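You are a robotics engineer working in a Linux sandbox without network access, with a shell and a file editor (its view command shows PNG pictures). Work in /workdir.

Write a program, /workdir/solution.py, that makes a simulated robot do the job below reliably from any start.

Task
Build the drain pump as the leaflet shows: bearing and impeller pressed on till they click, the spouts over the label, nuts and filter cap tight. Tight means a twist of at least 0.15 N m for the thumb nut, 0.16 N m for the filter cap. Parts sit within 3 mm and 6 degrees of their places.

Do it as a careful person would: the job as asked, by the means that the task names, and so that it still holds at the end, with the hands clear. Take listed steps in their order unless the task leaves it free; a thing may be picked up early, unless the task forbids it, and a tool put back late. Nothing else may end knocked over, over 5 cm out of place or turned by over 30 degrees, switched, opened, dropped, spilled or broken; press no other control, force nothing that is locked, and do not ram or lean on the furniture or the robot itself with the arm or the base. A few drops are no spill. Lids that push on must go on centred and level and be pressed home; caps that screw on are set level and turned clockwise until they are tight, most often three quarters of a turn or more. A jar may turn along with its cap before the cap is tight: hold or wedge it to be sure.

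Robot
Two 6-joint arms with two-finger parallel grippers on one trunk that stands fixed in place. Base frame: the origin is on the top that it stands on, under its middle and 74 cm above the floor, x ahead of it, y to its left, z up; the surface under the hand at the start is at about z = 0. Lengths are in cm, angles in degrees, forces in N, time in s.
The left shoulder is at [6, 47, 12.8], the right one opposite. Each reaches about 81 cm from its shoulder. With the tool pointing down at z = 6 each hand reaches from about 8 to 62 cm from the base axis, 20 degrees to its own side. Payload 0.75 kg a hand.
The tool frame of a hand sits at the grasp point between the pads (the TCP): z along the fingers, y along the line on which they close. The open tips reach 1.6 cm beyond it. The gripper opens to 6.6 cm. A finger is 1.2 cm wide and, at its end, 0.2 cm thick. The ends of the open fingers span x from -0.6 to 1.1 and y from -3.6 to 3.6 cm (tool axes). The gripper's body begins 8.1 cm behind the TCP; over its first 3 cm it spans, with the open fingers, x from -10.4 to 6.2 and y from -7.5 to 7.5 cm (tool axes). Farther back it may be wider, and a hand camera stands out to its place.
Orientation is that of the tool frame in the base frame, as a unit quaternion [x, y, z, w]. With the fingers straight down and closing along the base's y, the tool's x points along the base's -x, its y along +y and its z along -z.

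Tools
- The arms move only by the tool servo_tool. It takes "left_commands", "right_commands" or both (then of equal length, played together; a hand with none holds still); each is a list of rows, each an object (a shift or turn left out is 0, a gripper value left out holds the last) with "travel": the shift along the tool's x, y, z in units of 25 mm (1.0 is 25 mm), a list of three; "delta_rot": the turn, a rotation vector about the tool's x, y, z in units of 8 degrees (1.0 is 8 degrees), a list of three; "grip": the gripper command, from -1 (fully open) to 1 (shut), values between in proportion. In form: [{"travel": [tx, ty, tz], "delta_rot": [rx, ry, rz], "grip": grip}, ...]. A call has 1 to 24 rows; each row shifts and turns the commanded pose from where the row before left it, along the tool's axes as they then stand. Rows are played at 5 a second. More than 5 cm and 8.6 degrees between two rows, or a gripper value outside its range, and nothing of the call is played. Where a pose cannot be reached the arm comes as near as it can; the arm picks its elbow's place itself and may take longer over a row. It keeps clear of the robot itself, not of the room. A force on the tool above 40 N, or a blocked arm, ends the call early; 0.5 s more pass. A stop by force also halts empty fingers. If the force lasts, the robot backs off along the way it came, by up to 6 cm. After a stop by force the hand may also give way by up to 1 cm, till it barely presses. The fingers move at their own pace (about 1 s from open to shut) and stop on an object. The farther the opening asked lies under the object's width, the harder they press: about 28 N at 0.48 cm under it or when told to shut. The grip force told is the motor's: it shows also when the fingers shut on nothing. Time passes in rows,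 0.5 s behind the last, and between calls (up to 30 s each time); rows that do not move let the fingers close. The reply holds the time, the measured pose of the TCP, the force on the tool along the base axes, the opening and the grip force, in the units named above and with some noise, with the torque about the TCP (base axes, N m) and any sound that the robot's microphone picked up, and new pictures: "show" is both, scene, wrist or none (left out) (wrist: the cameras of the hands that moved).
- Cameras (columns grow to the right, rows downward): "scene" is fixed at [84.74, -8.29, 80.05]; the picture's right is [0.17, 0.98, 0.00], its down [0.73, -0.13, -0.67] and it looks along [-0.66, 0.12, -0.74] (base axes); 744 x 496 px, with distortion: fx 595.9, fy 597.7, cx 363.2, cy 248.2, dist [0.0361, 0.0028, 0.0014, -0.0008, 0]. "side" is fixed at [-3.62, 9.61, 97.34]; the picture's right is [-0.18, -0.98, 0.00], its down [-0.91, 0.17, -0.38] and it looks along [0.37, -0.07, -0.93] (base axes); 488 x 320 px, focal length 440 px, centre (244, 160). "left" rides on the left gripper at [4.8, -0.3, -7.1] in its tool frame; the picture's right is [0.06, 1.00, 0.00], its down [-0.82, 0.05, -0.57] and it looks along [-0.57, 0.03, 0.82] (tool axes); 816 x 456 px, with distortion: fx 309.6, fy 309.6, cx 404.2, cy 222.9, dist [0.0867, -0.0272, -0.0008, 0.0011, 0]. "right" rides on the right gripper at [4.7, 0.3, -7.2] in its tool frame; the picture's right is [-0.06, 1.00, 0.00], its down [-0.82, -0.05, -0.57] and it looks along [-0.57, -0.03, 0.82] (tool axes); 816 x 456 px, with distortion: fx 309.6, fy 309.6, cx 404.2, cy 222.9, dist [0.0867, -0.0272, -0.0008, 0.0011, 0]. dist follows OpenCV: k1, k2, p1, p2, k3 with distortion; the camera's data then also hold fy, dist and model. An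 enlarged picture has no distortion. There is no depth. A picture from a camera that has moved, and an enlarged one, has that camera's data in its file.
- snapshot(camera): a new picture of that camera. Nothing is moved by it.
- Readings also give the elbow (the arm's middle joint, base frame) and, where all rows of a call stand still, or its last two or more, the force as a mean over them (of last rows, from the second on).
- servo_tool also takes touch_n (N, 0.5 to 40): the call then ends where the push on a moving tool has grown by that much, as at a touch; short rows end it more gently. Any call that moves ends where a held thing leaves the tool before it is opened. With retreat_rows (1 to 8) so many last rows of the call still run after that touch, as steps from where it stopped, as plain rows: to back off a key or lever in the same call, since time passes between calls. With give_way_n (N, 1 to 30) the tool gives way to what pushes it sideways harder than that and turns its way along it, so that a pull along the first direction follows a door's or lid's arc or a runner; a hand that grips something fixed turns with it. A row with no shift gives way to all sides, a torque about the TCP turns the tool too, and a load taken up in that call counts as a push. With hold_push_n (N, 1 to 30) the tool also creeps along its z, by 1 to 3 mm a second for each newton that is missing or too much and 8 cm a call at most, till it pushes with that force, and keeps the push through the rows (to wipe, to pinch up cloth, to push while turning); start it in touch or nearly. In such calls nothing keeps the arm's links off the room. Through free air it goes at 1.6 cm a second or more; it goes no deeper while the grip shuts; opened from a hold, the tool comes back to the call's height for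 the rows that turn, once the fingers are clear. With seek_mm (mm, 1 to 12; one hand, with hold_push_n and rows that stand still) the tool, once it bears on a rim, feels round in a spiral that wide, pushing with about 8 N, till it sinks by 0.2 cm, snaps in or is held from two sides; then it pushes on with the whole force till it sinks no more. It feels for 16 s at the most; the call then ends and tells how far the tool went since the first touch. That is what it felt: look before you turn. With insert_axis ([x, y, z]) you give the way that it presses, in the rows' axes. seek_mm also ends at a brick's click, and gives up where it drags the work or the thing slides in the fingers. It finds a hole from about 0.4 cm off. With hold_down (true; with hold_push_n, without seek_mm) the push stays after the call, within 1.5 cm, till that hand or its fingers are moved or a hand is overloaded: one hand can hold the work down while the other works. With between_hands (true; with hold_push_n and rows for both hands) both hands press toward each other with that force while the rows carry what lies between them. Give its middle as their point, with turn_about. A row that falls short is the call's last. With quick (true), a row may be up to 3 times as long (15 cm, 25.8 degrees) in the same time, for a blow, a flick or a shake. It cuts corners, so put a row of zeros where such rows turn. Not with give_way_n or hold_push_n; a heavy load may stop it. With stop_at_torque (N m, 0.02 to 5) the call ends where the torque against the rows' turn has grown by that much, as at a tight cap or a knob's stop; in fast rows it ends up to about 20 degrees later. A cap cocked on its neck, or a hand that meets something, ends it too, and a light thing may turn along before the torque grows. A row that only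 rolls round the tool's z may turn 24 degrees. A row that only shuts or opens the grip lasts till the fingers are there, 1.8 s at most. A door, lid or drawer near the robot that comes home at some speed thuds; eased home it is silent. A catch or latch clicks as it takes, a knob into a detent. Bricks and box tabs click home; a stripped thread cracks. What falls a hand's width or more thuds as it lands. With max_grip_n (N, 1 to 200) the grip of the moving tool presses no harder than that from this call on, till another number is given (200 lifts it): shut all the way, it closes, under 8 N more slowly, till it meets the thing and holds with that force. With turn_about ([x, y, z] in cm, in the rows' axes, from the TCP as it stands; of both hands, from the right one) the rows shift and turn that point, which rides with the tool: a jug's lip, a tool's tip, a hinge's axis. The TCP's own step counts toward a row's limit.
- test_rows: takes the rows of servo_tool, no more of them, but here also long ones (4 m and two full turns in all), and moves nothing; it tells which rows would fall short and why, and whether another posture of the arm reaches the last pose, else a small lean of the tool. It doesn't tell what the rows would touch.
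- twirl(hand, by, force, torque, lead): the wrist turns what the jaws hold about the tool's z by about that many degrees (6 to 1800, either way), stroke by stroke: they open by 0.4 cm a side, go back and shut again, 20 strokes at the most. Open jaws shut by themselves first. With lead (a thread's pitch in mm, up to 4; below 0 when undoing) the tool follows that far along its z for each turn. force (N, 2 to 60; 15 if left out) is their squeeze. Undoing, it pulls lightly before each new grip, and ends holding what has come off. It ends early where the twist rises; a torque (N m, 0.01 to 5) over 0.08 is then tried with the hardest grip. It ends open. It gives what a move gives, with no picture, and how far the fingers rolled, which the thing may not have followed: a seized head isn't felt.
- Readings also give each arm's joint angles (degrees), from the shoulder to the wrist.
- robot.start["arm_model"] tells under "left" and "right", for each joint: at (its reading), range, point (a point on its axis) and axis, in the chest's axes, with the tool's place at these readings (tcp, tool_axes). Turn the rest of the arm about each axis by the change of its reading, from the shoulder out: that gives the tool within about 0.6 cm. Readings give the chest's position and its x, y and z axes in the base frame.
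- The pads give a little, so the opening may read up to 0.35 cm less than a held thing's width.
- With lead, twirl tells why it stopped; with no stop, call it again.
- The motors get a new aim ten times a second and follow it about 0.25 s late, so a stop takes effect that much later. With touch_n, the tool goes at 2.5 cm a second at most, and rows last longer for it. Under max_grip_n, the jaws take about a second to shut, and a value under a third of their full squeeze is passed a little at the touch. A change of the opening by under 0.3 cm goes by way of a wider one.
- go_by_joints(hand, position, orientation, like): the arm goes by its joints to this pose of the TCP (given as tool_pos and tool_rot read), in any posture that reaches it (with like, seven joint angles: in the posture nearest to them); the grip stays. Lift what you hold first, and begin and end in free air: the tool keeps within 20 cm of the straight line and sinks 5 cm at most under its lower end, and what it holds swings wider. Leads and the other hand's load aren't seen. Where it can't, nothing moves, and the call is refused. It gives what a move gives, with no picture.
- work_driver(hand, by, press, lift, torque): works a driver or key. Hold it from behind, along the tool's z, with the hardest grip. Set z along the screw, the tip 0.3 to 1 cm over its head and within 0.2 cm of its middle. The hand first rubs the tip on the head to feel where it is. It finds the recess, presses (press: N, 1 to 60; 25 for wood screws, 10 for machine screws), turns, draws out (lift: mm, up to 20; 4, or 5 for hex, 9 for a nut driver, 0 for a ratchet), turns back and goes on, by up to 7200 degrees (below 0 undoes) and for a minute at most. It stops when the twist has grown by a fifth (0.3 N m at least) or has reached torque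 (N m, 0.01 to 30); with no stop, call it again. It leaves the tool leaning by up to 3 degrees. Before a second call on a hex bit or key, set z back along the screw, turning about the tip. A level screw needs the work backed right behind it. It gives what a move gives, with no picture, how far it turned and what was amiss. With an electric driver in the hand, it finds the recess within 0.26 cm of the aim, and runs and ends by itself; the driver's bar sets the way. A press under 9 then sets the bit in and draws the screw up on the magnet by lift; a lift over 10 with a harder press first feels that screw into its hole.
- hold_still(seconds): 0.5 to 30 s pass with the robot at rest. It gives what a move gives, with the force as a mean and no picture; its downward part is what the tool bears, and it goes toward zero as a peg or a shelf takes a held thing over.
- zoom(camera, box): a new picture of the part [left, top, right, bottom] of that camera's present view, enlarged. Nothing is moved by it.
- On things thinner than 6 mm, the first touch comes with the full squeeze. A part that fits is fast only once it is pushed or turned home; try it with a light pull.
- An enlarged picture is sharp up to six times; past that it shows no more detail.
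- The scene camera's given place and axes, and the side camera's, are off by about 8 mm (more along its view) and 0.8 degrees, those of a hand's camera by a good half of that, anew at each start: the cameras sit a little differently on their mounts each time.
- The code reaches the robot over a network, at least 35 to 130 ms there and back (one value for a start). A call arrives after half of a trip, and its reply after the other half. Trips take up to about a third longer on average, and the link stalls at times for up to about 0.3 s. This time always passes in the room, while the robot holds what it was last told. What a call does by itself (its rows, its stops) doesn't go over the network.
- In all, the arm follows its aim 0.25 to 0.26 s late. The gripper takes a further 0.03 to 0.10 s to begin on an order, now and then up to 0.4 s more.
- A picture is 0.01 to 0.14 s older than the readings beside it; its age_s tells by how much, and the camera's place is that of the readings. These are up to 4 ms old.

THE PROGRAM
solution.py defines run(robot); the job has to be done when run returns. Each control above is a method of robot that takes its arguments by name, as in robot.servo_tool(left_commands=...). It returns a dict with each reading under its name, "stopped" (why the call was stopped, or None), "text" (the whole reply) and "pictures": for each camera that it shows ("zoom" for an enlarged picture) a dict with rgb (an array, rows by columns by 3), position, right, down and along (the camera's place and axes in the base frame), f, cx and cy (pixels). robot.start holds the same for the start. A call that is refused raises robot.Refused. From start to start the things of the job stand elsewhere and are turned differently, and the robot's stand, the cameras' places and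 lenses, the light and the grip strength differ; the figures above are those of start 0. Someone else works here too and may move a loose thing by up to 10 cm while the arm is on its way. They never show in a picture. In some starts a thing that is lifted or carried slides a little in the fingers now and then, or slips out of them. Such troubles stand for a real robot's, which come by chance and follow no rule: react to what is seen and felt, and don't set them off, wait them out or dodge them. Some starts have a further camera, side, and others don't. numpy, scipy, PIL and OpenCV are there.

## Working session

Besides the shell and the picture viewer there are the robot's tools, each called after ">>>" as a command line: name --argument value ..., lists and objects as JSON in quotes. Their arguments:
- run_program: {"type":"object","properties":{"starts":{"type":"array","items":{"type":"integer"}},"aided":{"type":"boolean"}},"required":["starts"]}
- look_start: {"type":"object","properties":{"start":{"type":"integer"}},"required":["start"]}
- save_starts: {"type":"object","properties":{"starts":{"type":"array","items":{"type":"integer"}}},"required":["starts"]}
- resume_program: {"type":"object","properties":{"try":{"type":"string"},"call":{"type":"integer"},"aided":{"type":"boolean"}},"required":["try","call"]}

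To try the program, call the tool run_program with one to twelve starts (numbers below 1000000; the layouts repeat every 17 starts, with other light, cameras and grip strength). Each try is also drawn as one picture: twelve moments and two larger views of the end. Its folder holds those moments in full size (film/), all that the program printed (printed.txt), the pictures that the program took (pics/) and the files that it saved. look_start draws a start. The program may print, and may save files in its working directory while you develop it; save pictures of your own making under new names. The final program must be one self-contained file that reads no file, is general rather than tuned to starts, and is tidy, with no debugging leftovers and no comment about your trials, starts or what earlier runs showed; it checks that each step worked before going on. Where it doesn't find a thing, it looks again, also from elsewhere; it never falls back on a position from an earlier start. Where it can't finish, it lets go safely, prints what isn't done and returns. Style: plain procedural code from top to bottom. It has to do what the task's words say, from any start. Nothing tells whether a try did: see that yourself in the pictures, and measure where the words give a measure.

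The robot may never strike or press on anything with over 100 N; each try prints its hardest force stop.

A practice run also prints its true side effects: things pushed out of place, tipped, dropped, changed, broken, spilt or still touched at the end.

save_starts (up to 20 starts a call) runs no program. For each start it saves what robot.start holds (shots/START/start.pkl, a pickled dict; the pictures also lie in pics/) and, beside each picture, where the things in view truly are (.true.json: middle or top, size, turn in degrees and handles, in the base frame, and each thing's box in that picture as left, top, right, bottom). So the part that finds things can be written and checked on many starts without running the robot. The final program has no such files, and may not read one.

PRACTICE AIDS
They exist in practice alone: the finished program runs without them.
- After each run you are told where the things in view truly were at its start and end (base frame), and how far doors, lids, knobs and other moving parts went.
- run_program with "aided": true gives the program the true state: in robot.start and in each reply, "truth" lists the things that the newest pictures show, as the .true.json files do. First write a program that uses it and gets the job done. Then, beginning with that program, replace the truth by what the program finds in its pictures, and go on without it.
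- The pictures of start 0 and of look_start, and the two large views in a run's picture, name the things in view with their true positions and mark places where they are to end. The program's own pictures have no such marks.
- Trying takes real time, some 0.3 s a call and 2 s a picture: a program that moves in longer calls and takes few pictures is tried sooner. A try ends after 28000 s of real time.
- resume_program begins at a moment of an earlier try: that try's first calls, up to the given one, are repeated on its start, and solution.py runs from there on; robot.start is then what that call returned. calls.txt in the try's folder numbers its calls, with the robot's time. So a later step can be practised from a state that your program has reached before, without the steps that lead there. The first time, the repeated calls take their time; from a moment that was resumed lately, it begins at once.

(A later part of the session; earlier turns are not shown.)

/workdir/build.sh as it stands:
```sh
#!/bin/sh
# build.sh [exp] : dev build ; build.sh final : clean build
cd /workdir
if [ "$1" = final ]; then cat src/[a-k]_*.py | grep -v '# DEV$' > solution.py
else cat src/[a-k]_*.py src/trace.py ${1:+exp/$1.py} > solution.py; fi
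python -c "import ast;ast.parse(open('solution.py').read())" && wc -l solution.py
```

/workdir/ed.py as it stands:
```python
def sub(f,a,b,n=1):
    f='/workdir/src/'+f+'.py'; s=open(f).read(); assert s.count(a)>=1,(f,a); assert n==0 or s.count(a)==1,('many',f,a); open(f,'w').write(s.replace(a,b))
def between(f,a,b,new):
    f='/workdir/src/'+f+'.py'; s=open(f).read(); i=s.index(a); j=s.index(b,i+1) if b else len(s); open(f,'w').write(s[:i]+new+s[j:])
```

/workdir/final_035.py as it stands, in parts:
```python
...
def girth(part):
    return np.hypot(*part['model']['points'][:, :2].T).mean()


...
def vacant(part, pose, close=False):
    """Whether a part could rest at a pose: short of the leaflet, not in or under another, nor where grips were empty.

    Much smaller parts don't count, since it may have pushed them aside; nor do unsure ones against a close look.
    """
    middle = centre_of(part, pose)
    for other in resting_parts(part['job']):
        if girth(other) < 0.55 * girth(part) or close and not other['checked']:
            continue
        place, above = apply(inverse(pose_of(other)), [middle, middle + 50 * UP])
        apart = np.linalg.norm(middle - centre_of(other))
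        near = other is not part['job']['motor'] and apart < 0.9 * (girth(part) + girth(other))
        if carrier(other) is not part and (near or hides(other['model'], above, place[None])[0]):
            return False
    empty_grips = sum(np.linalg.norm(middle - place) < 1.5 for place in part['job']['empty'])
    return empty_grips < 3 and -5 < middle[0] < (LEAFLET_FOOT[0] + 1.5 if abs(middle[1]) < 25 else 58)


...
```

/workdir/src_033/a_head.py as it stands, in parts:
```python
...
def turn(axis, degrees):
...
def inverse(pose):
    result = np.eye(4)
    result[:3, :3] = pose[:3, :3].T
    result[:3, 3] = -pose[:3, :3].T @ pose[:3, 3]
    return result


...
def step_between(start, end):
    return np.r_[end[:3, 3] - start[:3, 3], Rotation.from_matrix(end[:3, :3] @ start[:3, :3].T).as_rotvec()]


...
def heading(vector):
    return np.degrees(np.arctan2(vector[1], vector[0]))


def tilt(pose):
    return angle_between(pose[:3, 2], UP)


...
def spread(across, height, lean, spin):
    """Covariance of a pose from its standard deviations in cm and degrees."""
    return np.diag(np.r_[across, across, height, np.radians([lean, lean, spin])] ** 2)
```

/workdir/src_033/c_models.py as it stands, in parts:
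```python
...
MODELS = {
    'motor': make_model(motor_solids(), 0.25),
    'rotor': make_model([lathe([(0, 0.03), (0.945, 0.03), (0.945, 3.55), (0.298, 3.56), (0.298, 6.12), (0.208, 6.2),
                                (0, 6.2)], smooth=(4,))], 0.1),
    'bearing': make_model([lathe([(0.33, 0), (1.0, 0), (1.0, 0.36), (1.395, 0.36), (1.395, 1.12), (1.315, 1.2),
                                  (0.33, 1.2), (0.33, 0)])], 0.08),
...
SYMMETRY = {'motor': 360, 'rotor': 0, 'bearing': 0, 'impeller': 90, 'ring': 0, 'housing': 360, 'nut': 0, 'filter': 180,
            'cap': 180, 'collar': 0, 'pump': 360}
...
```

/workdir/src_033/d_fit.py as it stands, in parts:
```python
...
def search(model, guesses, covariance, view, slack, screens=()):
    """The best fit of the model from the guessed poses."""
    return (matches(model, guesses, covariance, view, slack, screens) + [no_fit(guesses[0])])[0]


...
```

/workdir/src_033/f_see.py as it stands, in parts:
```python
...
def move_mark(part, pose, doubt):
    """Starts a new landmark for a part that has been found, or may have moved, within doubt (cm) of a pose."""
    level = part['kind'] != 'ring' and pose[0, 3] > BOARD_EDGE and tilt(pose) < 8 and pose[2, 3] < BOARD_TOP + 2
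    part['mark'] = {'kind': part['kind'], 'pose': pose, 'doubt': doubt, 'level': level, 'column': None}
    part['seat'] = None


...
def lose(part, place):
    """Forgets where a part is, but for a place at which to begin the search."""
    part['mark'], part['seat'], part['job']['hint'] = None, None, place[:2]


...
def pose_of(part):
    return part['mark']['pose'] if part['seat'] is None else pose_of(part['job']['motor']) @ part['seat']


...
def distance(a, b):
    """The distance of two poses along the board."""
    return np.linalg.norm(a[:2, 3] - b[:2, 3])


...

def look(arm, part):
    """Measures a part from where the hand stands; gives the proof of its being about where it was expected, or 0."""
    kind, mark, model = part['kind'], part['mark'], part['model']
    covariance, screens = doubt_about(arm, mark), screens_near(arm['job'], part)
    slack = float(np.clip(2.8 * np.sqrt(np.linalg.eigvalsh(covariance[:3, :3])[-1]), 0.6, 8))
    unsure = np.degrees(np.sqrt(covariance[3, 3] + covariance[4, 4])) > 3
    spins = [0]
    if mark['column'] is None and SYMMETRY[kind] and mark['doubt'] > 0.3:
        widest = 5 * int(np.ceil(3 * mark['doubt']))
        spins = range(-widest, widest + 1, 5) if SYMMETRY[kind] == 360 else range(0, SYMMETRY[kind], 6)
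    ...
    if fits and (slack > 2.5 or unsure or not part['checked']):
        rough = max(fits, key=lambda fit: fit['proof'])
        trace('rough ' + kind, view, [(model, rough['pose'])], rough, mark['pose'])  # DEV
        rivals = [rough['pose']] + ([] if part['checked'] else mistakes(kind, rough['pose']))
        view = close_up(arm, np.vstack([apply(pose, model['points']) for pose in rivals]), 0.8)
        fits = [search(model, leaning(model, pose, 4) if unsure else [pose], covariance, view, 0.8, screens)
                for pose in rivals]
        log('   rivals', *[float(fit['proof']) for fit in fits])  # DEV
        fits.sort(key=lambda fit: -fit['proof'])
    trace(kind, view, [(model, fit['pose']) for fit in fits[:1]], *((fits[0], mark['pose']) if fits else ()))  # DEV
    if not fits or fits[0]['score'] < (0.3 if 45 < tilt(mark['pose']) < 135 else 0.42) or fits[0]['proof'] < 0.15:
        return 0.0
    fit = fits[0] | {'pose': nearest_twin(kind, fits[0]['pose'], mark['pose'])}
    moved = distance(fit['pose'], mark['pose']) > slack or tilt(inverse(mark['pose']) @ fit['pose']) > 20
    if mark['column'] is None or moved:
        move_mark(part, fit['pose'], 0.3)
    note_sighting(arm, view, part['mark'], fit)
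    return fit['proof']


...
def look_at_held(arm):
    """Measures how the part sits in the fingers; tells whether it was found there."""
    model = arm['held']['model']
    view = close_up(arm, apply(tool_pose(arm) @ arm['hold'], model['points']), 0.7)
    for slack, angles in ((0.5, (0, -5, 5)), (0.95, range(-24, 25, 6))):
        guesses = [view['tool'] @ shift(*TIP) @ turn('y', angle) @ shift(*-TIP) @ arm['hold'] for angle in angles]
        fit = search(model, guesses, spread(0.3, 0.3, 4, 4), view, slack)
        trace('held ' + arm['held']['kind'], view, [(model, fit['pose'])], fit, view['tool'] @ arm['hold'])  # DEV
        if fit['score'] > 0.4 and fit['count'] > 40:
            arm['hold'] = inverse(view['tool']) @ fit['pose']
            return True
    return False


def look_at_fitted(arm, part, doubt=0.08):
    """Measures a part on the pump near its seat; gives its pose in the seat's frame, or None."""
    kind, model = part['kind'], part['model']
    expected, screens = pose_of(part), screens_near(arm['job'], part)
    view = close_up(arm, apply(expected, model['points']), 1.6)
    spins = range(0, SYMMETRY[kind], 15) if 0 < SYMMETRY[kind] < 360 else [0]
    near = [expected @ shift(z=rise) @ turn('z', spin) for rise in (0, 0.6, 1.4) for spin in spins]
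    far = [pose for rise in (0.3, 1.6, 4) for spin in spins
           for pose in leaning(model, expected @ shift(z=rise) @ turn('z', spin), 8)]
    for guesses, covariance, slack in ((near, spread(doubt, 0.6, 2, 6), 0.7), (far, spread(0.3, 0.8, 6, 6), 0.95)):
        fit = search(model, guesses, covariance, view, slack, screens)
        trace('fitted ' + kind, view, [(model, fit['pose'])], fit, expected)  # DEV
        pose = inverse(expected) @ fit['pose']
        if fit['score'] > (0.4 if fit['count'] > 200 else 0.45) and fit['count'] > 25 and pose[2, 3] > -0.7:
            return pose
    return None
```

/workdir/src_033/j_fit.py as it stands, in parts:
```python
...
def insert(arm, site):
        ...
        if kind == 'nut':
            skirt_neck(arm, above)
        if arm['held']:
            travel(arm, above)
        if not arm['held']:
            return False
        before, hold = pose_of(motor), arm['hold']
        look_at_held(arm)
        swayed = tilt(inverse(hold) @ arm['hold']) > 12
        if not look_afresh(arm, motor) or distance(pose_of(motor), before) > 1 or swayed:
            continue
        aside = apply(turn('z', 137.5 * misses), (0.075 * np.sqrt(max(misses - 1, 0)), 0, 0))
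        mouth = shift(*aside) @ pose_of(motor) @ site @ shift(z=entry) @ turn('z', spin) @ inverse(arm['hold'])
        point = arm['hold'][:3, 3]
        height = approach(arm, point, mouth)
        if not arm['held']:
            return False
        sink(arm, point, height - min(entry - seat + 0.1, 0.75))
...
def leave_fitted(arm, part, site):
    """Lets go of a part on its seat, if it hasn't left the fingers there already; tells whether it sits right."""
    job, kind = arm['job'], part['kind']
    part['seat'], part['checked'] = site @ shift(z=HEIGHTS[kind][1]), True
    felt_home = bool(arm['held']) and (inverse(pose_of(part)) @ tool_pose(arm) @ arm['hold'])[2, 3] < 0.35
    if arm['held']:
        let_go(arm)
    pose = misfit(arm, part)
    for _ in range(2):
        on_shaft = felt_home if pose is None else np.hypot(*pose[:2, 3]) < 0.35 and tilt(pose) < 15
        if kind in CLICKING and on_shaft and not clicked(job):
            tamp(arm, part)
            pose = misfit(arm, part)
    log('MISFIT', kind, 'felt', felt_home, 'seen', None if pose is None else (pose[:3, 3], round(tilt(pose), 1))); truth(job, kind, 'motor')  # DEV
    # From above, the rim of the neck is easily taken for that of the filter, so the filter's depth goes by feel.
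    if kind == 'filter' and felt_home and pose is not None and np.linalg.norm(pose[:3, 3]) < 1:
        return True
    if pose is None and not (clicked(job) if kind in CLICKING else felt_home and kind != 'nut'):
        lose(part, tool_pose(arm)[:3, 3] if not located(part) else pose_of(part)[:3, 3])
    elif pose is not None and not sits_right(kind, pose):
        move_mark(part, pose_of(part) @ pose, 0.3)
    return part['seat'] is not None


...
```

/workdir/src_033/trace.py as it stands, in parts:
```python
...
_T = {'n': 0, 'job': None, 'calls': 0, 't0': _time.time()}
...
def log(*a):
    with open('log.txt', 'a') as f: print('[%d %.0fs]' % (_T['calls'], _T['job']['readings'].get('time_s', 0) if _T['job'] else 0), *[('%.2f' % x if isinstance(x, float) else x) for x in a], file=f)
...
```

```bash
cd /workdir && cat > endv.py <<'E'
import sys,glob,os,subprocess,numpy as np,cv2
# last close-up of the pump, and the last picture with much blue (the filter), of each try of a batch
fs=[]
for d in sorted(glob.glob('runs/%s_*'%sys.argv[1])):
    z=sorted(glob.glob(d+'/pics/*_zoom.png'),key=lambda f:int(f.split('/')[-1].split('_')[0]))
    if len(sys.argv)>2:
        def blue(f):
            b,g,r=cv2.imread(f)[100:400:4,250:570:4].astype(float).transpose(2,0,1)+4
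            return ((b/r>2.2)&(b/g>1.35)&(b>35)).mean()
        f=next((f for f in z[::-1][:70] if blue(f)>0.1),z[-1])
    else: f=z[-2]
    im=cv2.resize((255*(cv2.imread(f)/255.)**0.65).astype('uint8'),(490,274),interpolation=cv2.INTER_AREA)
    cv2.putText(im,d.split('_')[1]+' '+f.split('/')[-1][:4],(4,16),0,.55,(0,255,255),1); fs.append(im)
while len(fs)%3: fs.append(0*fs[0])
cv2.imwrite('pics/m.png',np.vstack([np.hstack(fs[k:k+3]) for k in range(0,len(fs),3)]))
E
python endv.py 035 filter
```

```text
(no output)
```

View /workdir/pics/m.png

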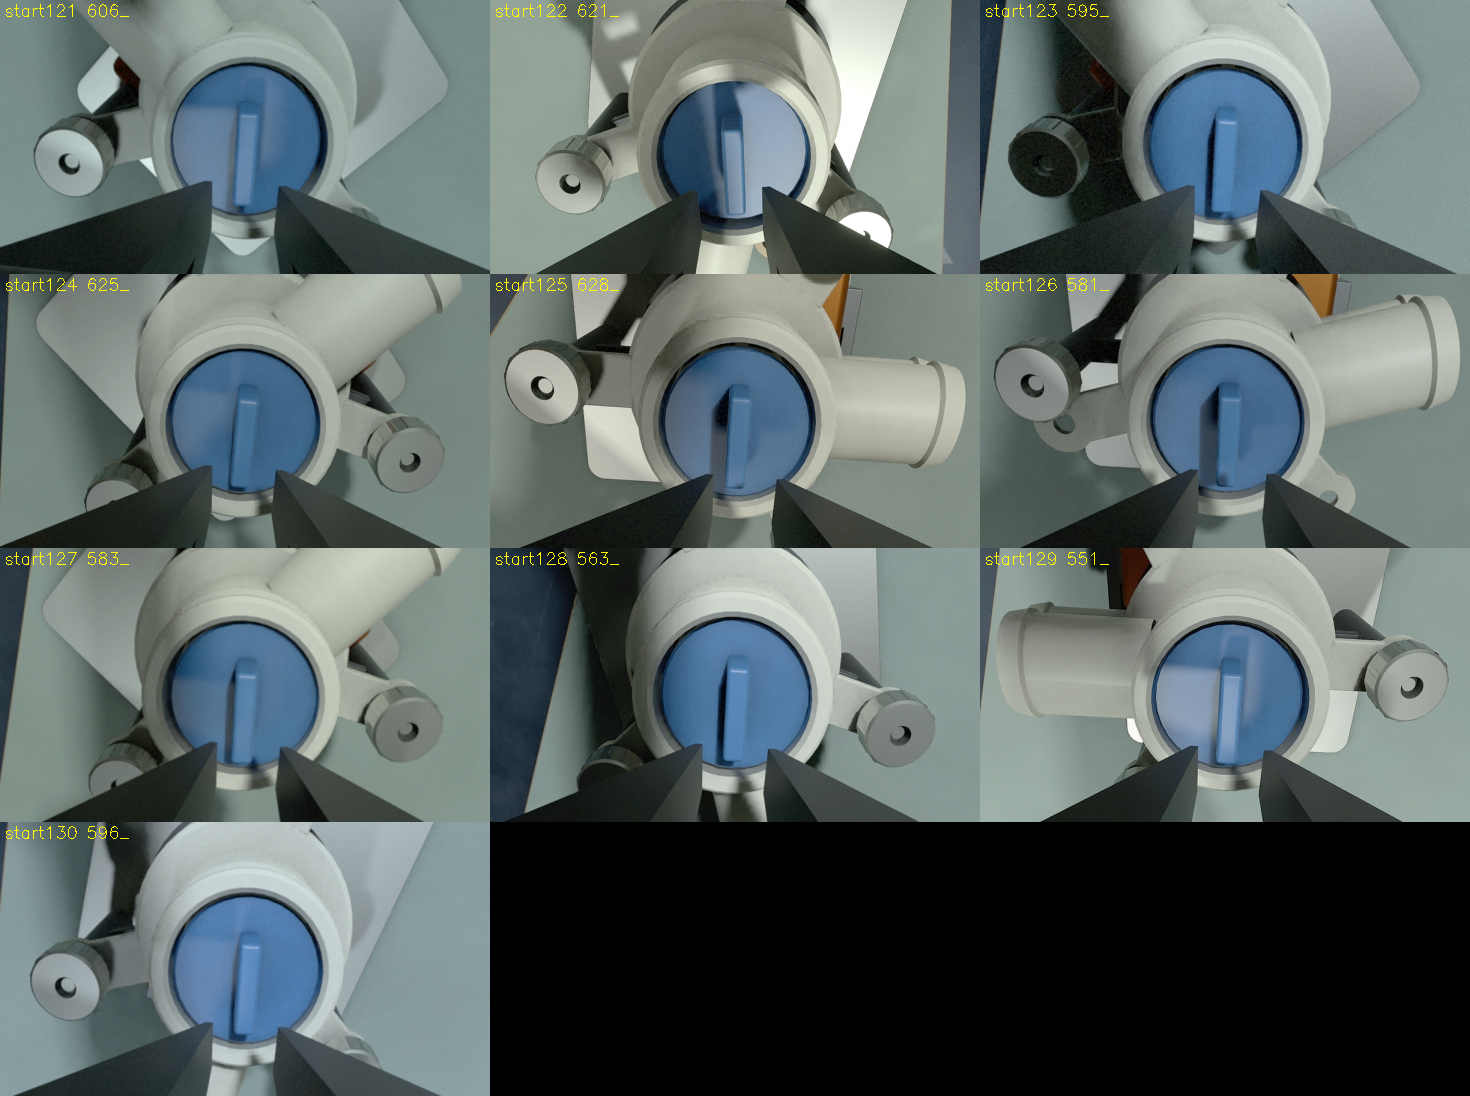

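```bash
cd /workdir && cp -r src src_035 && cat > /tmp/e2.py <<'E'
from ed import *
sub('f_see', '''def look(arm, part):
''', '''def best_turned(kind, fit, covariance, view, screens=()):
    """A fit, or a better one turned about its axis: the round body of the housing or motor matches at any turn."""
    if kind != 'housing' and (SYMMETRY[kind] < 360 or fit['score'] > 0.6):
        return fit
    guesses = [fit['pose'] @ turn('z', spin) for spin in range(0, 360, 4)]
    other = search(MODELS[kind], guesses, covariance, view, 0.5, screens)
    return other if min(other['score'] - fit['score'], other['proof'] - fit['proof']) > 0.06 else fit


def look(arm, part):
''')
sub('f_see', '''        fits.sort(key=lambda fit: -fit['proof'])
''', '''        fits.sort(key=lambda fit: -fit['proof'])
    fits = [best_turned(kind, fit, covariance, view, screens) for fit in fits[:1]]
''')
sub('f_see', '''    moved = distance(fit['pose'], mark['pose']) > slack or tilt(inverse(mark['pose']) @ fit['pose']) > 20
    if mark['column'] is None or moved:
''', '''    change = inverse(mark['pose']) @ fit['pose']
    turned = tilt(change) > 20 or abs(heading(change[:3, 0])) > 4 + 3 * np.degrees(np.sqrt(covariance[5, 5]))
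    if mark['column'] is None or turned or distance(fit['pose'], mark['pose']) > slack:
''')
sub('f_see', '''    model = arm['held']['model']
    view = close_up''', '''    kind, model, covariance = arm['held']['kind'], arm['held']['model'], spread(0.3, 0.3, 4, 4)
    view = close_up''')
sub('f_see', '''        fit = search(model, guesses, spread(0.3, 0.3, 4, 4), view, slack)
''', '''        fit = best_turned(kind, search(model, guesses, covariance, view, slack), covariance, view)
''')
sub('f_see', '''        fit = search(model, guesses, covariance, view, slack, screens)
''', '''        fit = best_turned(kind, search(model, guesses, covariance, view, slack, screens), covariance, view, screens)
''')
sub('j_fit', '''        swayed = tilt(inverse(hold) @ arm['hold']) > 12
''', '''        swayed = np.linalg.norm(step_between(hold, arm['hold'])[3:]) > 0.2
''')
sub('j_fit', '''felt_home and kind != 'nut'):''', '''felt_home and kind not in ('housing', 'nut')):''')
E
PYTHONPATH=. python /tmp/e2.py && cat >> src/trace.py <<'E'
_best_turned0 = best_turned
def best_turned(kind, fit, *a):
    other = _best_turned0(kind, fit, *a)
    if other is not fit: log('TURNED', kind, float(fit['score']), float(other['score']), float(heading((inverse(fit['pose']) @ other['pose'])[:3, 0])))
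    return other
E
cat > exp/wrongturn.py <<'E'
def fasten(job, kind, site):
    raise RuntimeError('DEV stop after housing')
_insert0, _pick0, _W = insert, pick_up, {}
def insert(arm, site):
    if arm['held']['kind'] == 'housing' and not _W.get('insert'):
        _W['insert'] = 1
        angle = [22, -22, 30, -28][_T['calls'] % 4]
        log('INJECT insert', angle)
        return _insert0(arm, site @ turn('z', angle))
    return _insert0(arm, site)
def pick_up(part, arm, grip, grasp):
    if part['kind'] in ('housing', 'motor') and not _W.get(part['kind']):
        _W[part['kind']] = 1
        log('INJECT pick', part['kind'])
        move_mark(part, pose_of(part) @ turn('z', 18), 0.3)
        grasp = turn('z', -18) @ grasp
    return _pick0(part, arm, grip, grasp)
E
./build.sh wrongturn; awk 'length>120' src/[a-k]_*.py | grep -v DEV
```

```text
2271 solution.py
```

>>> run_program --starts '[126,116,123,122]'

```text
start 126: the program ran to its end; ended at 346 s after 243 calls; force stops 0; side effects: none; picture: runs/037_start126/film.png
truly, at the start (base frame, cm): pump motor middle [23.8, -3.5, 5.6], turned -166.0 degrees; magnet rotor middle [24.9, -22.1, 4.0], turned -50.0 degrees; seal ring middle [34.1, 14.8, 2.0], turned -91.0 degrees; pump housing middle [37.4, -24.3, 4.7], turned -91.0 degrees; fluff filter middle [29.3, 30.8, 3.5], turned 5.0 degrees; brass bearing middle [25.8, 23.4, 1.5], turned 54.0 degrees; impeller middle [18.1, 24.1, 1.7], turned 129.0 degrees; thumb nut middle [26.8, -42.6, 1.7], turned -94.0 degrees; thumb nut middle [40.6, 3.8, 1.7], turned -9.0 degrees; thumb nut middle [36.1, -15.0, 1.7], turned -113.0 degrees; filter cap middle [18.1, -35.8, 2.9], turned 109.0 degrees; drain pump kit board middle [42.3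, -3.8, 0.9], turned -91.0 degrees; leaflet middle [59.4, -4.1, 14.2], turned -91.0 degrees
truly, at the end (base frame, cm): pump motor middle [21.9, -0.3, 5.6], turned 164.0 degrees; magnet rotor middle [22.1, 0.8, 4.6], turned -27.0 degrees; seal ring middle [22.2, 0.7, 5.8], turned -92.0 degrees; pump housing middle [22.2, 0.8, 9.3], turned 165.0 degrees; fluff filter middle [29.3, 30.8, 3.5], turned 5.0 degrees; brass bearing middle [22.2, 0.8, 5.8], turned -17.0 degrees; impeller middle [22.1, 0.8, 7.2], turned 148.0 degrees; thumb nut middle [26.8, -42.6, 1.7], turned -94.0 degrees; thumb nut middle [40.6, 3.8, 1.7], turned -9.0 degrees; thumb nut middle [36.1, -15.0, 1.7], turned -113.0 degrees; filter cap middle [18.1, -35.8, 2.9], turned 109.0 degrees
Stopped: DEV stop after housing. Not done: nut, nut, nut, filter, cap.

start 116: the program ran to its end; ended at 526 s after 329 calls; force stops 0; side effects: none; picture: runs/037_start116/film.png
truly, at the start (base frame, cm): pump motor middle [16.1, 1.0, 5.6], turned 78.0 degrees; magnet rotor middle [24.5, 24.2, 4.0], turned 96.0 degrees; seal ring middle [34.9, 17.3, 2.0], turned -90.0 degrees; pump housing middle [14.8, -21.6, 4.5], turned 168.0 degrees; fluff filter middle [14.7, 15.7, 3.0], turned -121.0 degrees; brass bearing middle [44.3, 6.2, 1.5], turned 35.0 degrees; impeller middle [45.3, 30.0, 1.7], turned -99.0 degrees; thumb nut middle [45.7, 11.3, 1.7], turned 27.0 degrees; thumb nut middle [38.1, -12.2, 1.7], turned -68.0 degrees; thumb nut middle [36.8, -33.9, 1.7], turned 6.0 degrees; filter cap middle [30.6, 0.9, 2.9], turned 136.0 degrees; drain pump kit board middle [43.4, -1.2, 0.9], turned -90.0 degrees; leaflet middle [60.5, -1.3, 14.2], turned -90.0 degrees
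truly, at the end (base frame, cm): pump motor middle [22.1, 1.2, 5.6], turned 46.0 degrees; magnet rotor middle [22.9, 0.5, 4.6], turned 17.0 degrees; seal ring middle [22.8, 0.5, 5.8], turned -146.0 degrees; pump housing middle [22.9, 0.4, 9.3], turned 46.0 degrees; fluff filter middle [14.7, 15.7, 3.0], turned -121.0 degrees; brass bearing middle [22.9, 0.5, 5.8], turned 63.0 degrees; impeller middle [22.9, 0.5, 7.2], turned -32.0 degrees; thumb nut middle [45.7, 11.3, 1.7], turned 27.0 degrees; thumb nut middle [38.1, -12.2, 1.7], turned -68.0 degrees; thumb nut middle [36.8, -33.9, 1.7], turned 6.0 degrees; filter cap middle [32.8, -22.7, 2.9], turned 123.0 degrees
Stopped: DEV stop after housing. Not done: nut, nut, nut, filter, cap.

start 123: the program ran to its end; ended at 795 s after 446 calls; force stops 0; side effects: none; picture: runs/037_start123/film.png
truly, at the start (base frame, cm): pump motor middle [40.1, 14.1, 5.6], turned -101.0 degrees; magnet rotor middle [30.2, 45.9, 4.0], turned 87.0 degrees; seal ring middle [32.7, 26.5, 2.0], turned -88.0 degrees; pump housing middle [38.5, -7.9, 4.7], turned -19.0 degrees; fluff filter middle [21.2, 44.8, 3.5], turned -138.0 degrees; brass bearing middle [36.8, 33.4, 1.5], turned 2.0 degrees; impeller middle [17.1, 19.5, 1.7], turned -68.0 degrees; thumb nut middle [21.0, 12.5, 1.7], turned 5.0 degrees; thumb nut middle [27.4, -24.6, 1.7], turned -151.0 degrees; thumb nut middle [20.0, 1.0, 1.7], turned 73.0 degrees; filter cap middle [35.5, -30.9, 2.9], turned -110.0 degrees; drain pump kit board middle [41.9, 8.4, 0.9], turned -88.0 degrees; leaflet middle [59.0, 9.1, 14.2], turned -88.0 degrees
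truly, at the end (base frame, cm): pump motor middle [23.7, -0.1, 5.6], turned -104.0 degrees; magnet rotor middle [22.7, 0.1, 4.6], turned 30.0 degrees; seal ring middle [32.7, 26.5, 2.0], turned -88.0 degrees; pump housing middle [38.5, -7.9, 4.7], turned -19.0 degrees; fluff filter middle [21.2, 44.8, 3.5], turned -138.0 degrees; brass bearing middle [34.1, 27.1, 1.9], turned -8.0 degrees; impeller middle [17.1, 19.5, 1.7], turned -68.0 degrees; thumb nut middle [21.0, 12.5, 1.7], turned 5.0 degrees; thumb nut middle [27.4, -24.6, 1.7], turned -151.0 degrees; thumb nut middle [21.7, 32.5, 1.7], turned 93.0 degrees; filter cap middle [35.5, -30.9, 2.9], turned -110.0 degrees
Stopped: the bearing is nowhere to be seen. Not done: bearing, impeller, ring, housing, nut, nut, nut, filter, cap.

start 122: the program ran to its end; ended at 367 s after 278 calls; force stops 0; side effects: none; picture: runs/037_start122/film.png
truly, at the start (base frame, cm): pump motor middle [36.7, -6.2, 5.6], turned 154.0 degrees; magnet rotor middle [23.2, -10.2, 4.0], turned 135.0 degrees; seal ring middle [33.0, 13.7, 2.0], turned -92.0 degrees; pump housing middle [35.4, -25.4, 4.7], turned -92.0 degrees; fluff filter middle [22.7, 0.5, 3.5], turned 41.0 degrees; brass bearing middle [43.2, 15.2, 1.5], turned 152.0 degrees; impeller middle [40.2, 27.2, 1.7], turned -110.0 degrees; thumb nut middle [34.1, 6.6, 1.7], turned -89.0 degrees; thumb nut middle [14.9, -33.1, 1.7], turned -125.0 degrees; thumb nut middle [31.8, -37.1, 1.7], turned 100.0 degrees; filter cap middle [38.6, -36.7, 2.9], turned 7.0 degrees; drain pump kit board middle [40.8, -5.1, 0.9], turned -92.0 degrees; leaflet middle [57.8, -5.8, 14.2], turned -92.0 degrees
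truly, at the end (base frame, cm): pump motor middle [23.3, -0.8, 5.6], turned 165.0 degrees; magnet rotor middle [23.6, 0.3, 4.6], turned 141.0 degrees; seal ring middle [23.6, 0.2, 5.8], turned -81.0 degrees; pump housing middle [23.5, 0.3, 9.3], turned 165.0 degrees; fluff filter middle [23.0, -19.7, 3.5], turned 60.0 degrees; brass bearing middle [23.6, 0.2, 5.8], turned 90.0 degrees; impeller middle [23.6, 0.3, 7.2], turned -120.0 degrees; thumb nut middle [34.1, 6.6, 1.7], turned -89.0 degrees; thumb nut middle [14.9, -33.1, 1.7], turned -125.0 degrees; thumb nut middle [31.8, -37.1, 1.7], turned 100.0 degrees; filter cap middle [38.6, -36.7, 2.9], turned 7.0 degrees; drain pump kit board middle [40.8, -5.1, 0.9], turned -92.0 degrees
Stopped: DEV stop after housing. Not done: nut, nut, nut, filter, cap.
```

```bash
cd /workdir; for s in 126 116 122 123; do echo == $s; grep "INJECT\|TURNED\|MISFIT housing\|RELOCATE housing\|LOSE\|FINISH" runs/037_start$s/log.txt | cut -c1-130 | head -14; done; grep -A34 "FIT bearing" runs/037_start123/log.txt | cut -c1-140
```

```text
== 126
[58 55s] INJECT pick motor
[60 60s] TURNED motor 0.43 0.77 -16.55
[178 239s] INJECT pick housing
[181 249s] TURNED housing 0.43 0.80 -20.60
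[187 260s] INJECT insert -28
[205 282s] TURNED housing 0.46 0.80 -28.02
[205 282s] MISFIT housing felt True seen (array([ 0.04,  0.08, -0.05]), np.float64(0.2))
[205 282s] RELOCATE housing right 1.02 lean 0.00 tool tilt 0.22 to 0
[242 339s] MISFIT housing felt True seen (array([ 0.03, -0.01, -0.04]), np.float64(0.1))
[243 346s] FINISH ['nut', 'nut', 'nut', 'filter', 'cap'] MB 310 real 610 cpu 60
== 116
[102 186s] INJECT pick motor
[106 194s] TURNED motor 0.37 0.66 -20.49
[137 243s] LOSE rotor [24.74 23.64 10.12]
[200 314s] LOSE impeller [45.65 29.35  0.9 ]
[248 386s] RELOCATE housing right 1.90 lean 10.00 tool tilt 9.24 to 0
[248 386s] INJECT pick housing
[252 396s] TURNED housing 0.45 0.86 -20.63
[252 396s] RELOCATE housing right 2.04 lean 0.00 tool tilt 12.38 to 0
[275 436s] INJECT insert -28
[291 458s] TURNED housing 0.53 0.83 -33.45
[291 458s] MISFIT housing felt True seen (array([-0.03,  0.18,  0.  ]), np.float64(0.7))
[291 458s] RELOCATE housing left 1.02 lean 0.00 tool tilt 0.45 to 0
[328 519s] MISFIT housing felt True seen (array([-0.05,  0.02, -0.01]), np.float64(0.0))
[329 526s] FINISH ['nut', 'nut', 'nut', 'filter', 'cap'] MB 360 real 927 cpu 230
== 122
[65 57s] LOSE filter [22.41  0.11  0.89]
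[99 94s] INJECT pick motor
[101 100s] TURNED motor 0.55 0.81 -13.01
[212 260s] INJECT pick housing
[215 269s] TURNED housing 0.44 0.81 -19.52
[221 280s] INJECT insert -22
[234 298s] TURNED housing 0.48 0.82 -22.47
[234 298s] MISFIT housing felt True seen (array([-0.04,  0.04, -0.01]), np.float64(0.0))
[234 298s] RELOCATE housing right 1.00 lean 0.00 tool tilt 0.01 to 0
[277 360s] MISFIT housing felt True seen (array([ 0.04,  0.06, -0.03]), np.float64(0.1))
[278 366s] FINISH ['nut', 'nut', 'nut', 'filter', 'cap'] MB 294 real 640 cpu 67
== 123
[106 153s] INJECT pick motor
[108 159s] TURNED motor 0.45 0.70 -14.91
[154 240s] LOSE bearing [31.63 18.23  4.74]
[330 556s] LOSE housing [18 -8]
[330 556s] LOSE ring [18 -8]
[330 556s] LOSE filter [18 -8]
[330 556s] LOSE impeller [18 -8]
[330 556s] LOSE cap [18 -8]
[330 556s] LOSE collar [18 -8]
[330 556s] LOSE nut [18 -8]
[330 556s] LOSE nut [18 -8]
[330 556s] LOSE nut [18 -8]
[446 794s] FINISH ['bearing', 'impeller', 'ring', 'housing', 'nut', 'nut', 'nut', 'filter', 'cap'] MB 361 real 1451 cpu 543
[147 226s] FIT bearing left lean 0.00
[149 232s]  #082 bearing s=0.85 p=0.87 n=310 [37.63 33.49  0.95] tilt 0.5 d [-0.03  0.08  0.04 -0.43  0.12 -0.76]
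[151 235s]    down [37.63 33.44  1.42] left [37.75 33.46  1.32] axis [0.05 0.07] gap 4.16 gf 0.10 F [1.3, -2.0, 3.1] T [0.12, 0.06, 0.07] q 
[152 236s]    shut left [37.71 33.5   1.27] axis [-0.06  0.1 ] gap 2.60 gf 32.80 F [1.2, -1.7, 6.7] T [0.13, 0.07, -0.1] q [ 23.1  10.  118.
[154 240s]    ! servo_tool stopped in row 10 (left hand): the held thing left the tool; the commanded pose is now the measured one []
[154 240s] LOSE bearing [31.63 18.23  4.74]
[157 246s] VISIT left [31.63 18.23  1.9 ] [26.31 22.69 17.88]
[163 246s]  #083 cell 31 18 0
[163 246s]  #084 cell 33 15 0
[163 246s]  #085 cell 33 25 0
[163 246s]  #086 cell 23 15 0
[163 246s]  #087 cell 43 15 0
[163 246s]  #088 cell 43 5 0
[164 254s] VISIT left [23.  25.   1.9] [19.5  31.14 17.77]
[165 254s]  #089 cell 23 25 0
[176 276s] VISIT left [43.  25.   1.9] [31.67 28.98 16.86]
[177 276s]  #090 cell 43 25 0
[178 279s] VISIT left [33.   5.   1.9] [27.09 15.57 17.71]
[179 279s]  #091 cell 33 5 0
[180 282s] VISIT left [23.   5.   1.9] [21.7  11.99 17.68]
[181 282s]  #092 cell 23 5 0
[182 286s] VISIT left [33.  35.   1.9] [26.47 36.9  17.51]
[185 286s]  #093 cell 33 35 0
[185 286s]  #094 cell 43 35 0
[185 286s]  #095 cell 33 45 0
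[186 291s] VISIT left [23.  35.   1.9] [17.64 39.64 17.57]
[188 291s]  #096 cell 23 35 0
[188 291s]  #097 cell 23 45 0
[189 295s] VISIT left [13.  15.   1.6] [10.95 27.03 17.01]
[192 295s]  #098 cell 13 15 0
[192 295s]  #099 cell 13 25 0
[192 295s]  #100 cell 13 5 0
[194 304s] VISIT right [33.  -5.   1.9] [ 26.18 -15.71  16.99]
[196 304s]  #101 cell 33 -5 0
[196 304s]  #102 cell 43 -25 0
```

```bash
cd /workdir && grep "cell 33 25\|cell 33 35\|cell 43 25" runs/037_start123/log.txt; N=$(grep "cell 33 25" runs/037_start123/log.txt | sed 's/.*#0*\([0-9]*\) .*/\1/' | tr '\n' ' '); C=2 S=.8 python tv.py 037_start123 $N 93
```

```text
[163 246s]  #085 cell 33 25 0
[177 276s]  #090 cell 43 25 0
[185 286s]  #093 cell 33 35 0
[277 456s]  #140 cell 33 25 0
[277 456s]  #141 cell 43 25 0
[277 456s]  #142 cell 33 35 0
[413 728s]  #231 cell 33 25 0
[432 768s]  #242 cell 43 25 0
[440 783s]  #246 cell 33 35 0
```

View /workdir/pics/m.png

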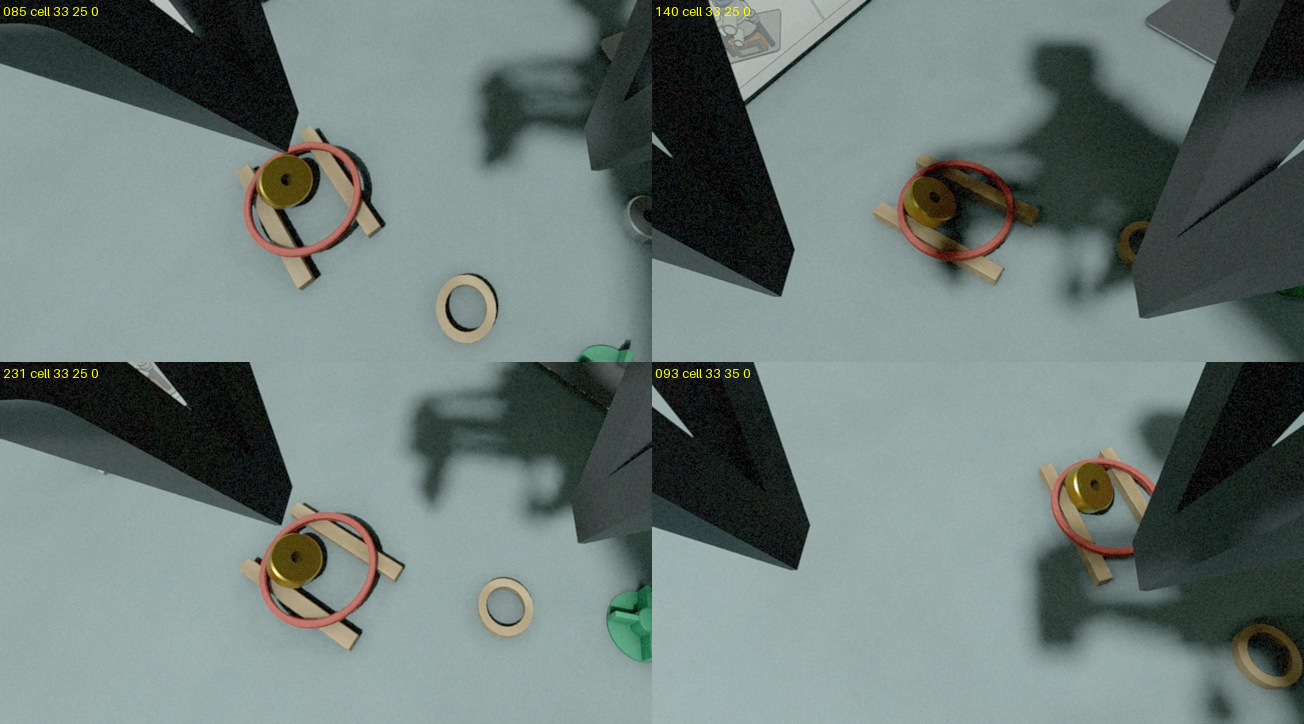

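```bash
cd /workdir && cat > /tmp/e3.py <<'E'
from ed import *
sub('h_find', '''        near = other is not part['job']['motor'] and apart < 0.9 * (girth(part) + girth(other))
''', '''        roomy = other is part['job']['motor'] or other['kind'] == 'ring' and girth(part) < 0.65 * girth(other)
        near = not roomy and apart < 0.9 * (girth(part) + girth(other))
''')
E
PYTHONPATH=. python /tmp/e3.py; cat resume.sh exp/_res.py; ls runs/037_start123/ck*; sed -n 152,158p runs/037_start123/calls.txt; python -c "
from final_035 import *
print({k:round(girth({'model':m}),2) for k,m in MODELS.items()})"
```

```text
#!/bin/sh
# resume.sh RUN CALL [extra exp] : dev build that continues from a checkpoint
cd /workdir
cat > exp/_res.py <<EOT
def start_job(robot):
    job = restore(robot, '$(ls /workdir/runs/$1/ck_*_$2.pkl | head -1)')
    job['readings'].update({k: v for k, v in robot.start.items() if k != 'pictures'})

    return job
def survey(job): pass
EOT
[ -n "$3" ] && cat exp/$3.py >> exp/_res.py
./build.sh _res
def start_job(robot):
    job = restore(robot, '/workdir/runs/027_start67/ck_cap_504.pkl')
    job['readings'].update({k: v for k, v in robot.start.items() if k != 'pictures'})

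    return job
def survey(job): pass
def run(robot):
    job = start_job(robot)
    for arm in job['arms']: arm['lag'] = np.zeros(6)
    motor = job['motor']
    job['parts'] = [p for p in job['parts'] if p['kind'] != 'cap']
    suspect(motor, pose_of(motor))
    find(job, [motor])
    for kind, site in [('cap', shift())] + [('nut', p) for p in POSTS]:
        arm, grasp = screwing_pose(job, kind, site)
        make_way(arm)
        ok = straddle(arm, kind, grasp) or straddle(arm, kind, grasp)
        middle = pose_of(motor) @ grasp
        slacken(arm)
        servo(arm, slide((0, 0, height_over(arm, middle))) + rolls(45, gap=THREADS[kind]['opening']))
        servo(arm, rolls(-8, 4))
        idle = reading(arm, 'wrist_torque')[2]
        servo(arm, [{'grip': 1}, {}] + slide((0, 0, 1.3)))
        out = []
        for _ in range(14):
            servo(arm, rolls(-4, 4))
            out.append(round(idle - reading(arm, 'wrist_torque')[2], 2))
        print(kind, ok, 'idle', idle, 'undoing twists', out)
        let_go(arm, 4)
        look_afresh(arm, motor)
runs/037_start123/ck_bearing_147.pkl
runs/037_start123/ck_motor_86.pkl
runs/037_start123/ck_rotor_126.pkl
152 236.4 s servo_tool
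153 237.8 s servo_tool
154 240.4 s servo_tool
155 241.8 s servo_tool
156 243.8 s servo_tool
157 246.2 s servo_tool
158 246.4 s zoom
{'motor': np.float64(4.75), 'rotor': np.float64(0.8), 'bearing': np.float64(1.16), 'impeller': np.float64(1.17), 'ring': np.float64(2.94), 'housing': np.float64(4.31), 'nut': np.float64(0.88), 'filter': np.float64(1.76), 'cap': np.float64(2.45), 'collar': np.float64(1.23), 'pump': np.float64(4.58)}
```

```bash
cd /workdir && cat > exp/inring.py <<'E'
def survey(job):
    for arm in job['arms']: arm['lag'] = np.zeros(6)
    lose(next(p for p in job['parts'] if p['kind'] == 'bearing'), np.array([31.6, 18.2, 4.7]))
_fit_part0 = fit_part
def fit_part(job, kind, site):
    if kind == 'housing': raise RuntimeError('DEV stop')
    return _fit_part0(job, kind, site)
_call1 = call
def call(job, tool, **a):
    if _T['calls'] == 370: _T['calls'] += 1; raise RuntimeError('DEV call cap')
    return _call1(job, tool, **a)
E
./resume.sh 037_start123 147 inring
```

```text
2272 solution.py
```

>>> resume_program --try "037_start123" --call 156

```text
start 123: the program ran to its end; ended at 370 s after 95 calls; force stops 0; side effects: none; picture: runs/038_start123/film.png
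truly, at the start (base frame, cm): pump motor middle [40.1, 14.1, 5.6], turned -101.0 degrees; magnet rotor middle [30.2, 45.9, 4.0], turned 87.0 degrees; seal ring middle [32.7, 26.5, 2.0], turned -88.0 degrees; pump housing middle [38.5, -7.9, 4.7], turned -19.0 degrees; fluff filter middle [21.2, 44.8, 3.5], turned -138.0 degrees; brass bearing middle [36.8, 33.4, 1.5], turned 2.0 degrees; impeller middle [17.1, 19.5, 1.7], turned -68.0 degrees; thumb nut middle [21.0, 12.5, 1.7], turned 5.0 degrees; thumb nut middle [27.4, -24.6, 1.7], turned -151.0 degrees; thumb nut middle [20.0, 1.0, 1.7], turned 73.0 degrees; filter cap middle [35.5, -30.9, 2.9], turned -110.0 degrees; drain pump kit board middle [41.9, 8.4, 0.9], turned -88.0 degrees; leaflet middle [59.0, 9.1, 14.2], turned -88.0 degrees
truly, at the end (base frame, cm): pump motor middle [23.7, 0.0, 5.6], turned -104.0 degrees; magnet rotor middle [22.6, 0.3, 4.6], turned 30.0 degrees; seal ring middle [22.5, 0.3, 5.8], turned -128.0 degrees; pump housing middle [38.5, -7.9, 4.7], turned -19.0 degrees; fluff filter middle [21.2, 44.8, 3.5], turned -138.0 degrees; brass bearing middle [22.6, 0.3, 5.8], turned -10.0 degrees; impeller middle [22.6, 0.3, 7.2], turned -120.0 degrees; thumb nut middle [21.0, 12.5, 1.7], turned 5.0 degrees; thumb nut middle [27.4, -24.6, 1.7], turned -151.0 degrees; thumb nut middle [21.7, 32.5, 1.7], turned 93.0 degrees; filter cap middle [35.5, -30.9, 2.9], turned -110.0 degrees; drain pump kit board middle [41.9, 8.4, 0.9], turned -88.0 degrees
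Stopped: DEV stop. Not done: housing, nut, nut, nut, filter, cap.
```

```bash
cd /workdir && grep "RELOCATE\|MISFIT\|MISSED\|LOSE\|heard" runs/038_start123/log.txt | cut -c1-130; ./build.sh && (timeout 200 python mock.py 5 2>&1 | tail -2 | cut -c1-200); ./build.sh final && python lint.py | cut -c1-100 | head -3; awk 'length>120' solution.py; grep -n "DEV\|open(\|pickle\|truth" solution.py; cp solution.py final_039.py; cp -r src src_039; diff final_035.py solution.py
```

```text
[147 244s] LOSE bearing [31.6 18.2  4.7]
[160 256s] RELOCATE bearing left 4.51 lean 20.00 tool tilt 19.01 to 0
[197 306s]    ! servo_tool None ['heard: snap']
[202 310s] MISFIT bearing felt True seen (array([-0.  , -0.01, -0.02]), np.float64(0.4))
[217 332s]    ! servo_tool None ['heard: snap']
[221 335s] MISFIT impeller felt True seen (array([-0.04,  0.01, -0.04]), np.float64(0.1))
[241 364s] MISFIT ring felt True seen (array([ 0.03, -0.04, -0.04]), np.float64(0.6))
2255 solution.py
The pump is built.
5  calls 532 t 748 cpu 23 visits 12 reloc ['housing', 'motor', 'bearing'] drags 0 hits {('housing', 'nut'): (4, 332, -0.2)}
2149 solution.py
UNDEFINED run trouble
['position', 'down', 'along', 'cx', 'cy', 's edges onto the picture', 'text', 'snapshot', 'axis', 'c
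945a946,954
> def best_turned(kind, fit, covariance, view, screens=()):
>     """A fit, or a better one turned about its axis: the round body of the housing or motor matches at any turn."""
>     if kind != 'housing' and (SYMMETRY[kind] < 360 or fit['score'] > 0.6):
>         return fit
>     guesses = [fit['pose'] @ turn('z', spin) for spin in range(0, 360, 4)]
>     other = search(MODELS[kind], guesses, covariance, view, 0.5, screens)
>     return other if min(other['score'] - fit['score'], other['proof'] - fit['proof']) > 0.06 else fit
> 
> 
966a976
>     fits = [best_turned(kind, fit, covariance, view, screens) for fit in fits[:1]]
970,971c980,982
<     moved = distance(fit['pose'], mark['pose']) > slack or tilt(inverse(mark['pose']) @ fit['pose']) > 20
<     if mark['column'] is None or moved:
---
>     change = inverse(mark['pose']) @ fit['pose']
>     turned = tilt(change) > 20 or abs(heading(change[:3, 0])) > 4 + 3 * np.degrees(np.sqrt(covariance[5, 5]))
>     if mark['column'] is None or turned or distance(fit['pose'], mark['pose']) > slack:
989c1000
<     model = arm['held']['model']
---
>     kind, model, covariance = arm['held']['kind'], arm['held']['model'], spread(0.3, 0.3, 4, 4)
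993c1004
<         fit = search(model, guesses, spread(0.3, 0.3, 4, 4), view, slack)
---
>         fit = best_turned(kind, search(model, guesses, covariance, view, slack), covariance, view)
1010c1021
<         fit = search(model, guesses, covariance, view, slack, screens)
---
>         fit = best_turned(kind, search(model, guesses, covariance, view, slack, screens), covariance, view, screens)
1190c1201,1202
<         near = other is not part['job']['motor'] and apart < 0.9 * (girth(part) + girth(other))
---
>         roomy = other is part['job']['motor'] or other['kind'] == 'ring' and girth(part) < 0.65 * girth(other)
>         near = not roomy and apart < 0.9 * (girth(part) + girth(other))
1821c1833
<         swayed = tilt(inverse(hold) @ arm['hold']) > 12
---
>         swayed = np.linalg.norm(step_between(hold, arm['hold'])[3:]) > 0.2
1890c1902
<     if pose is None and not (clicked(job) if kind in CLICKING else felt_home and kind != 'nut'):
---
>     if pose is None and not (clicked(job) if kind in CLICKING else felt_home and kind not in ('housing', 'nut')):
```

```bash
cd /workdir && cmp solution.py final_039.py && echo same && wc solution.py && python lint.py; awk 'length>120' solution.py | head
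```

```text
same
  2149  13547 106640 solution.py
UNDEFINED run trouble
['position', 'down', 'along', 'cx', 'cy', 's edges onto the picture', 'text', 'snapshot', 'axis', 'chest position', 'point', 'xyz', ' errors and the landmarks', 'gap', 's pose in the part', 'the pump is out of reach', 'snap', 'pop', 'force', ' height over the motor', 'left']
```

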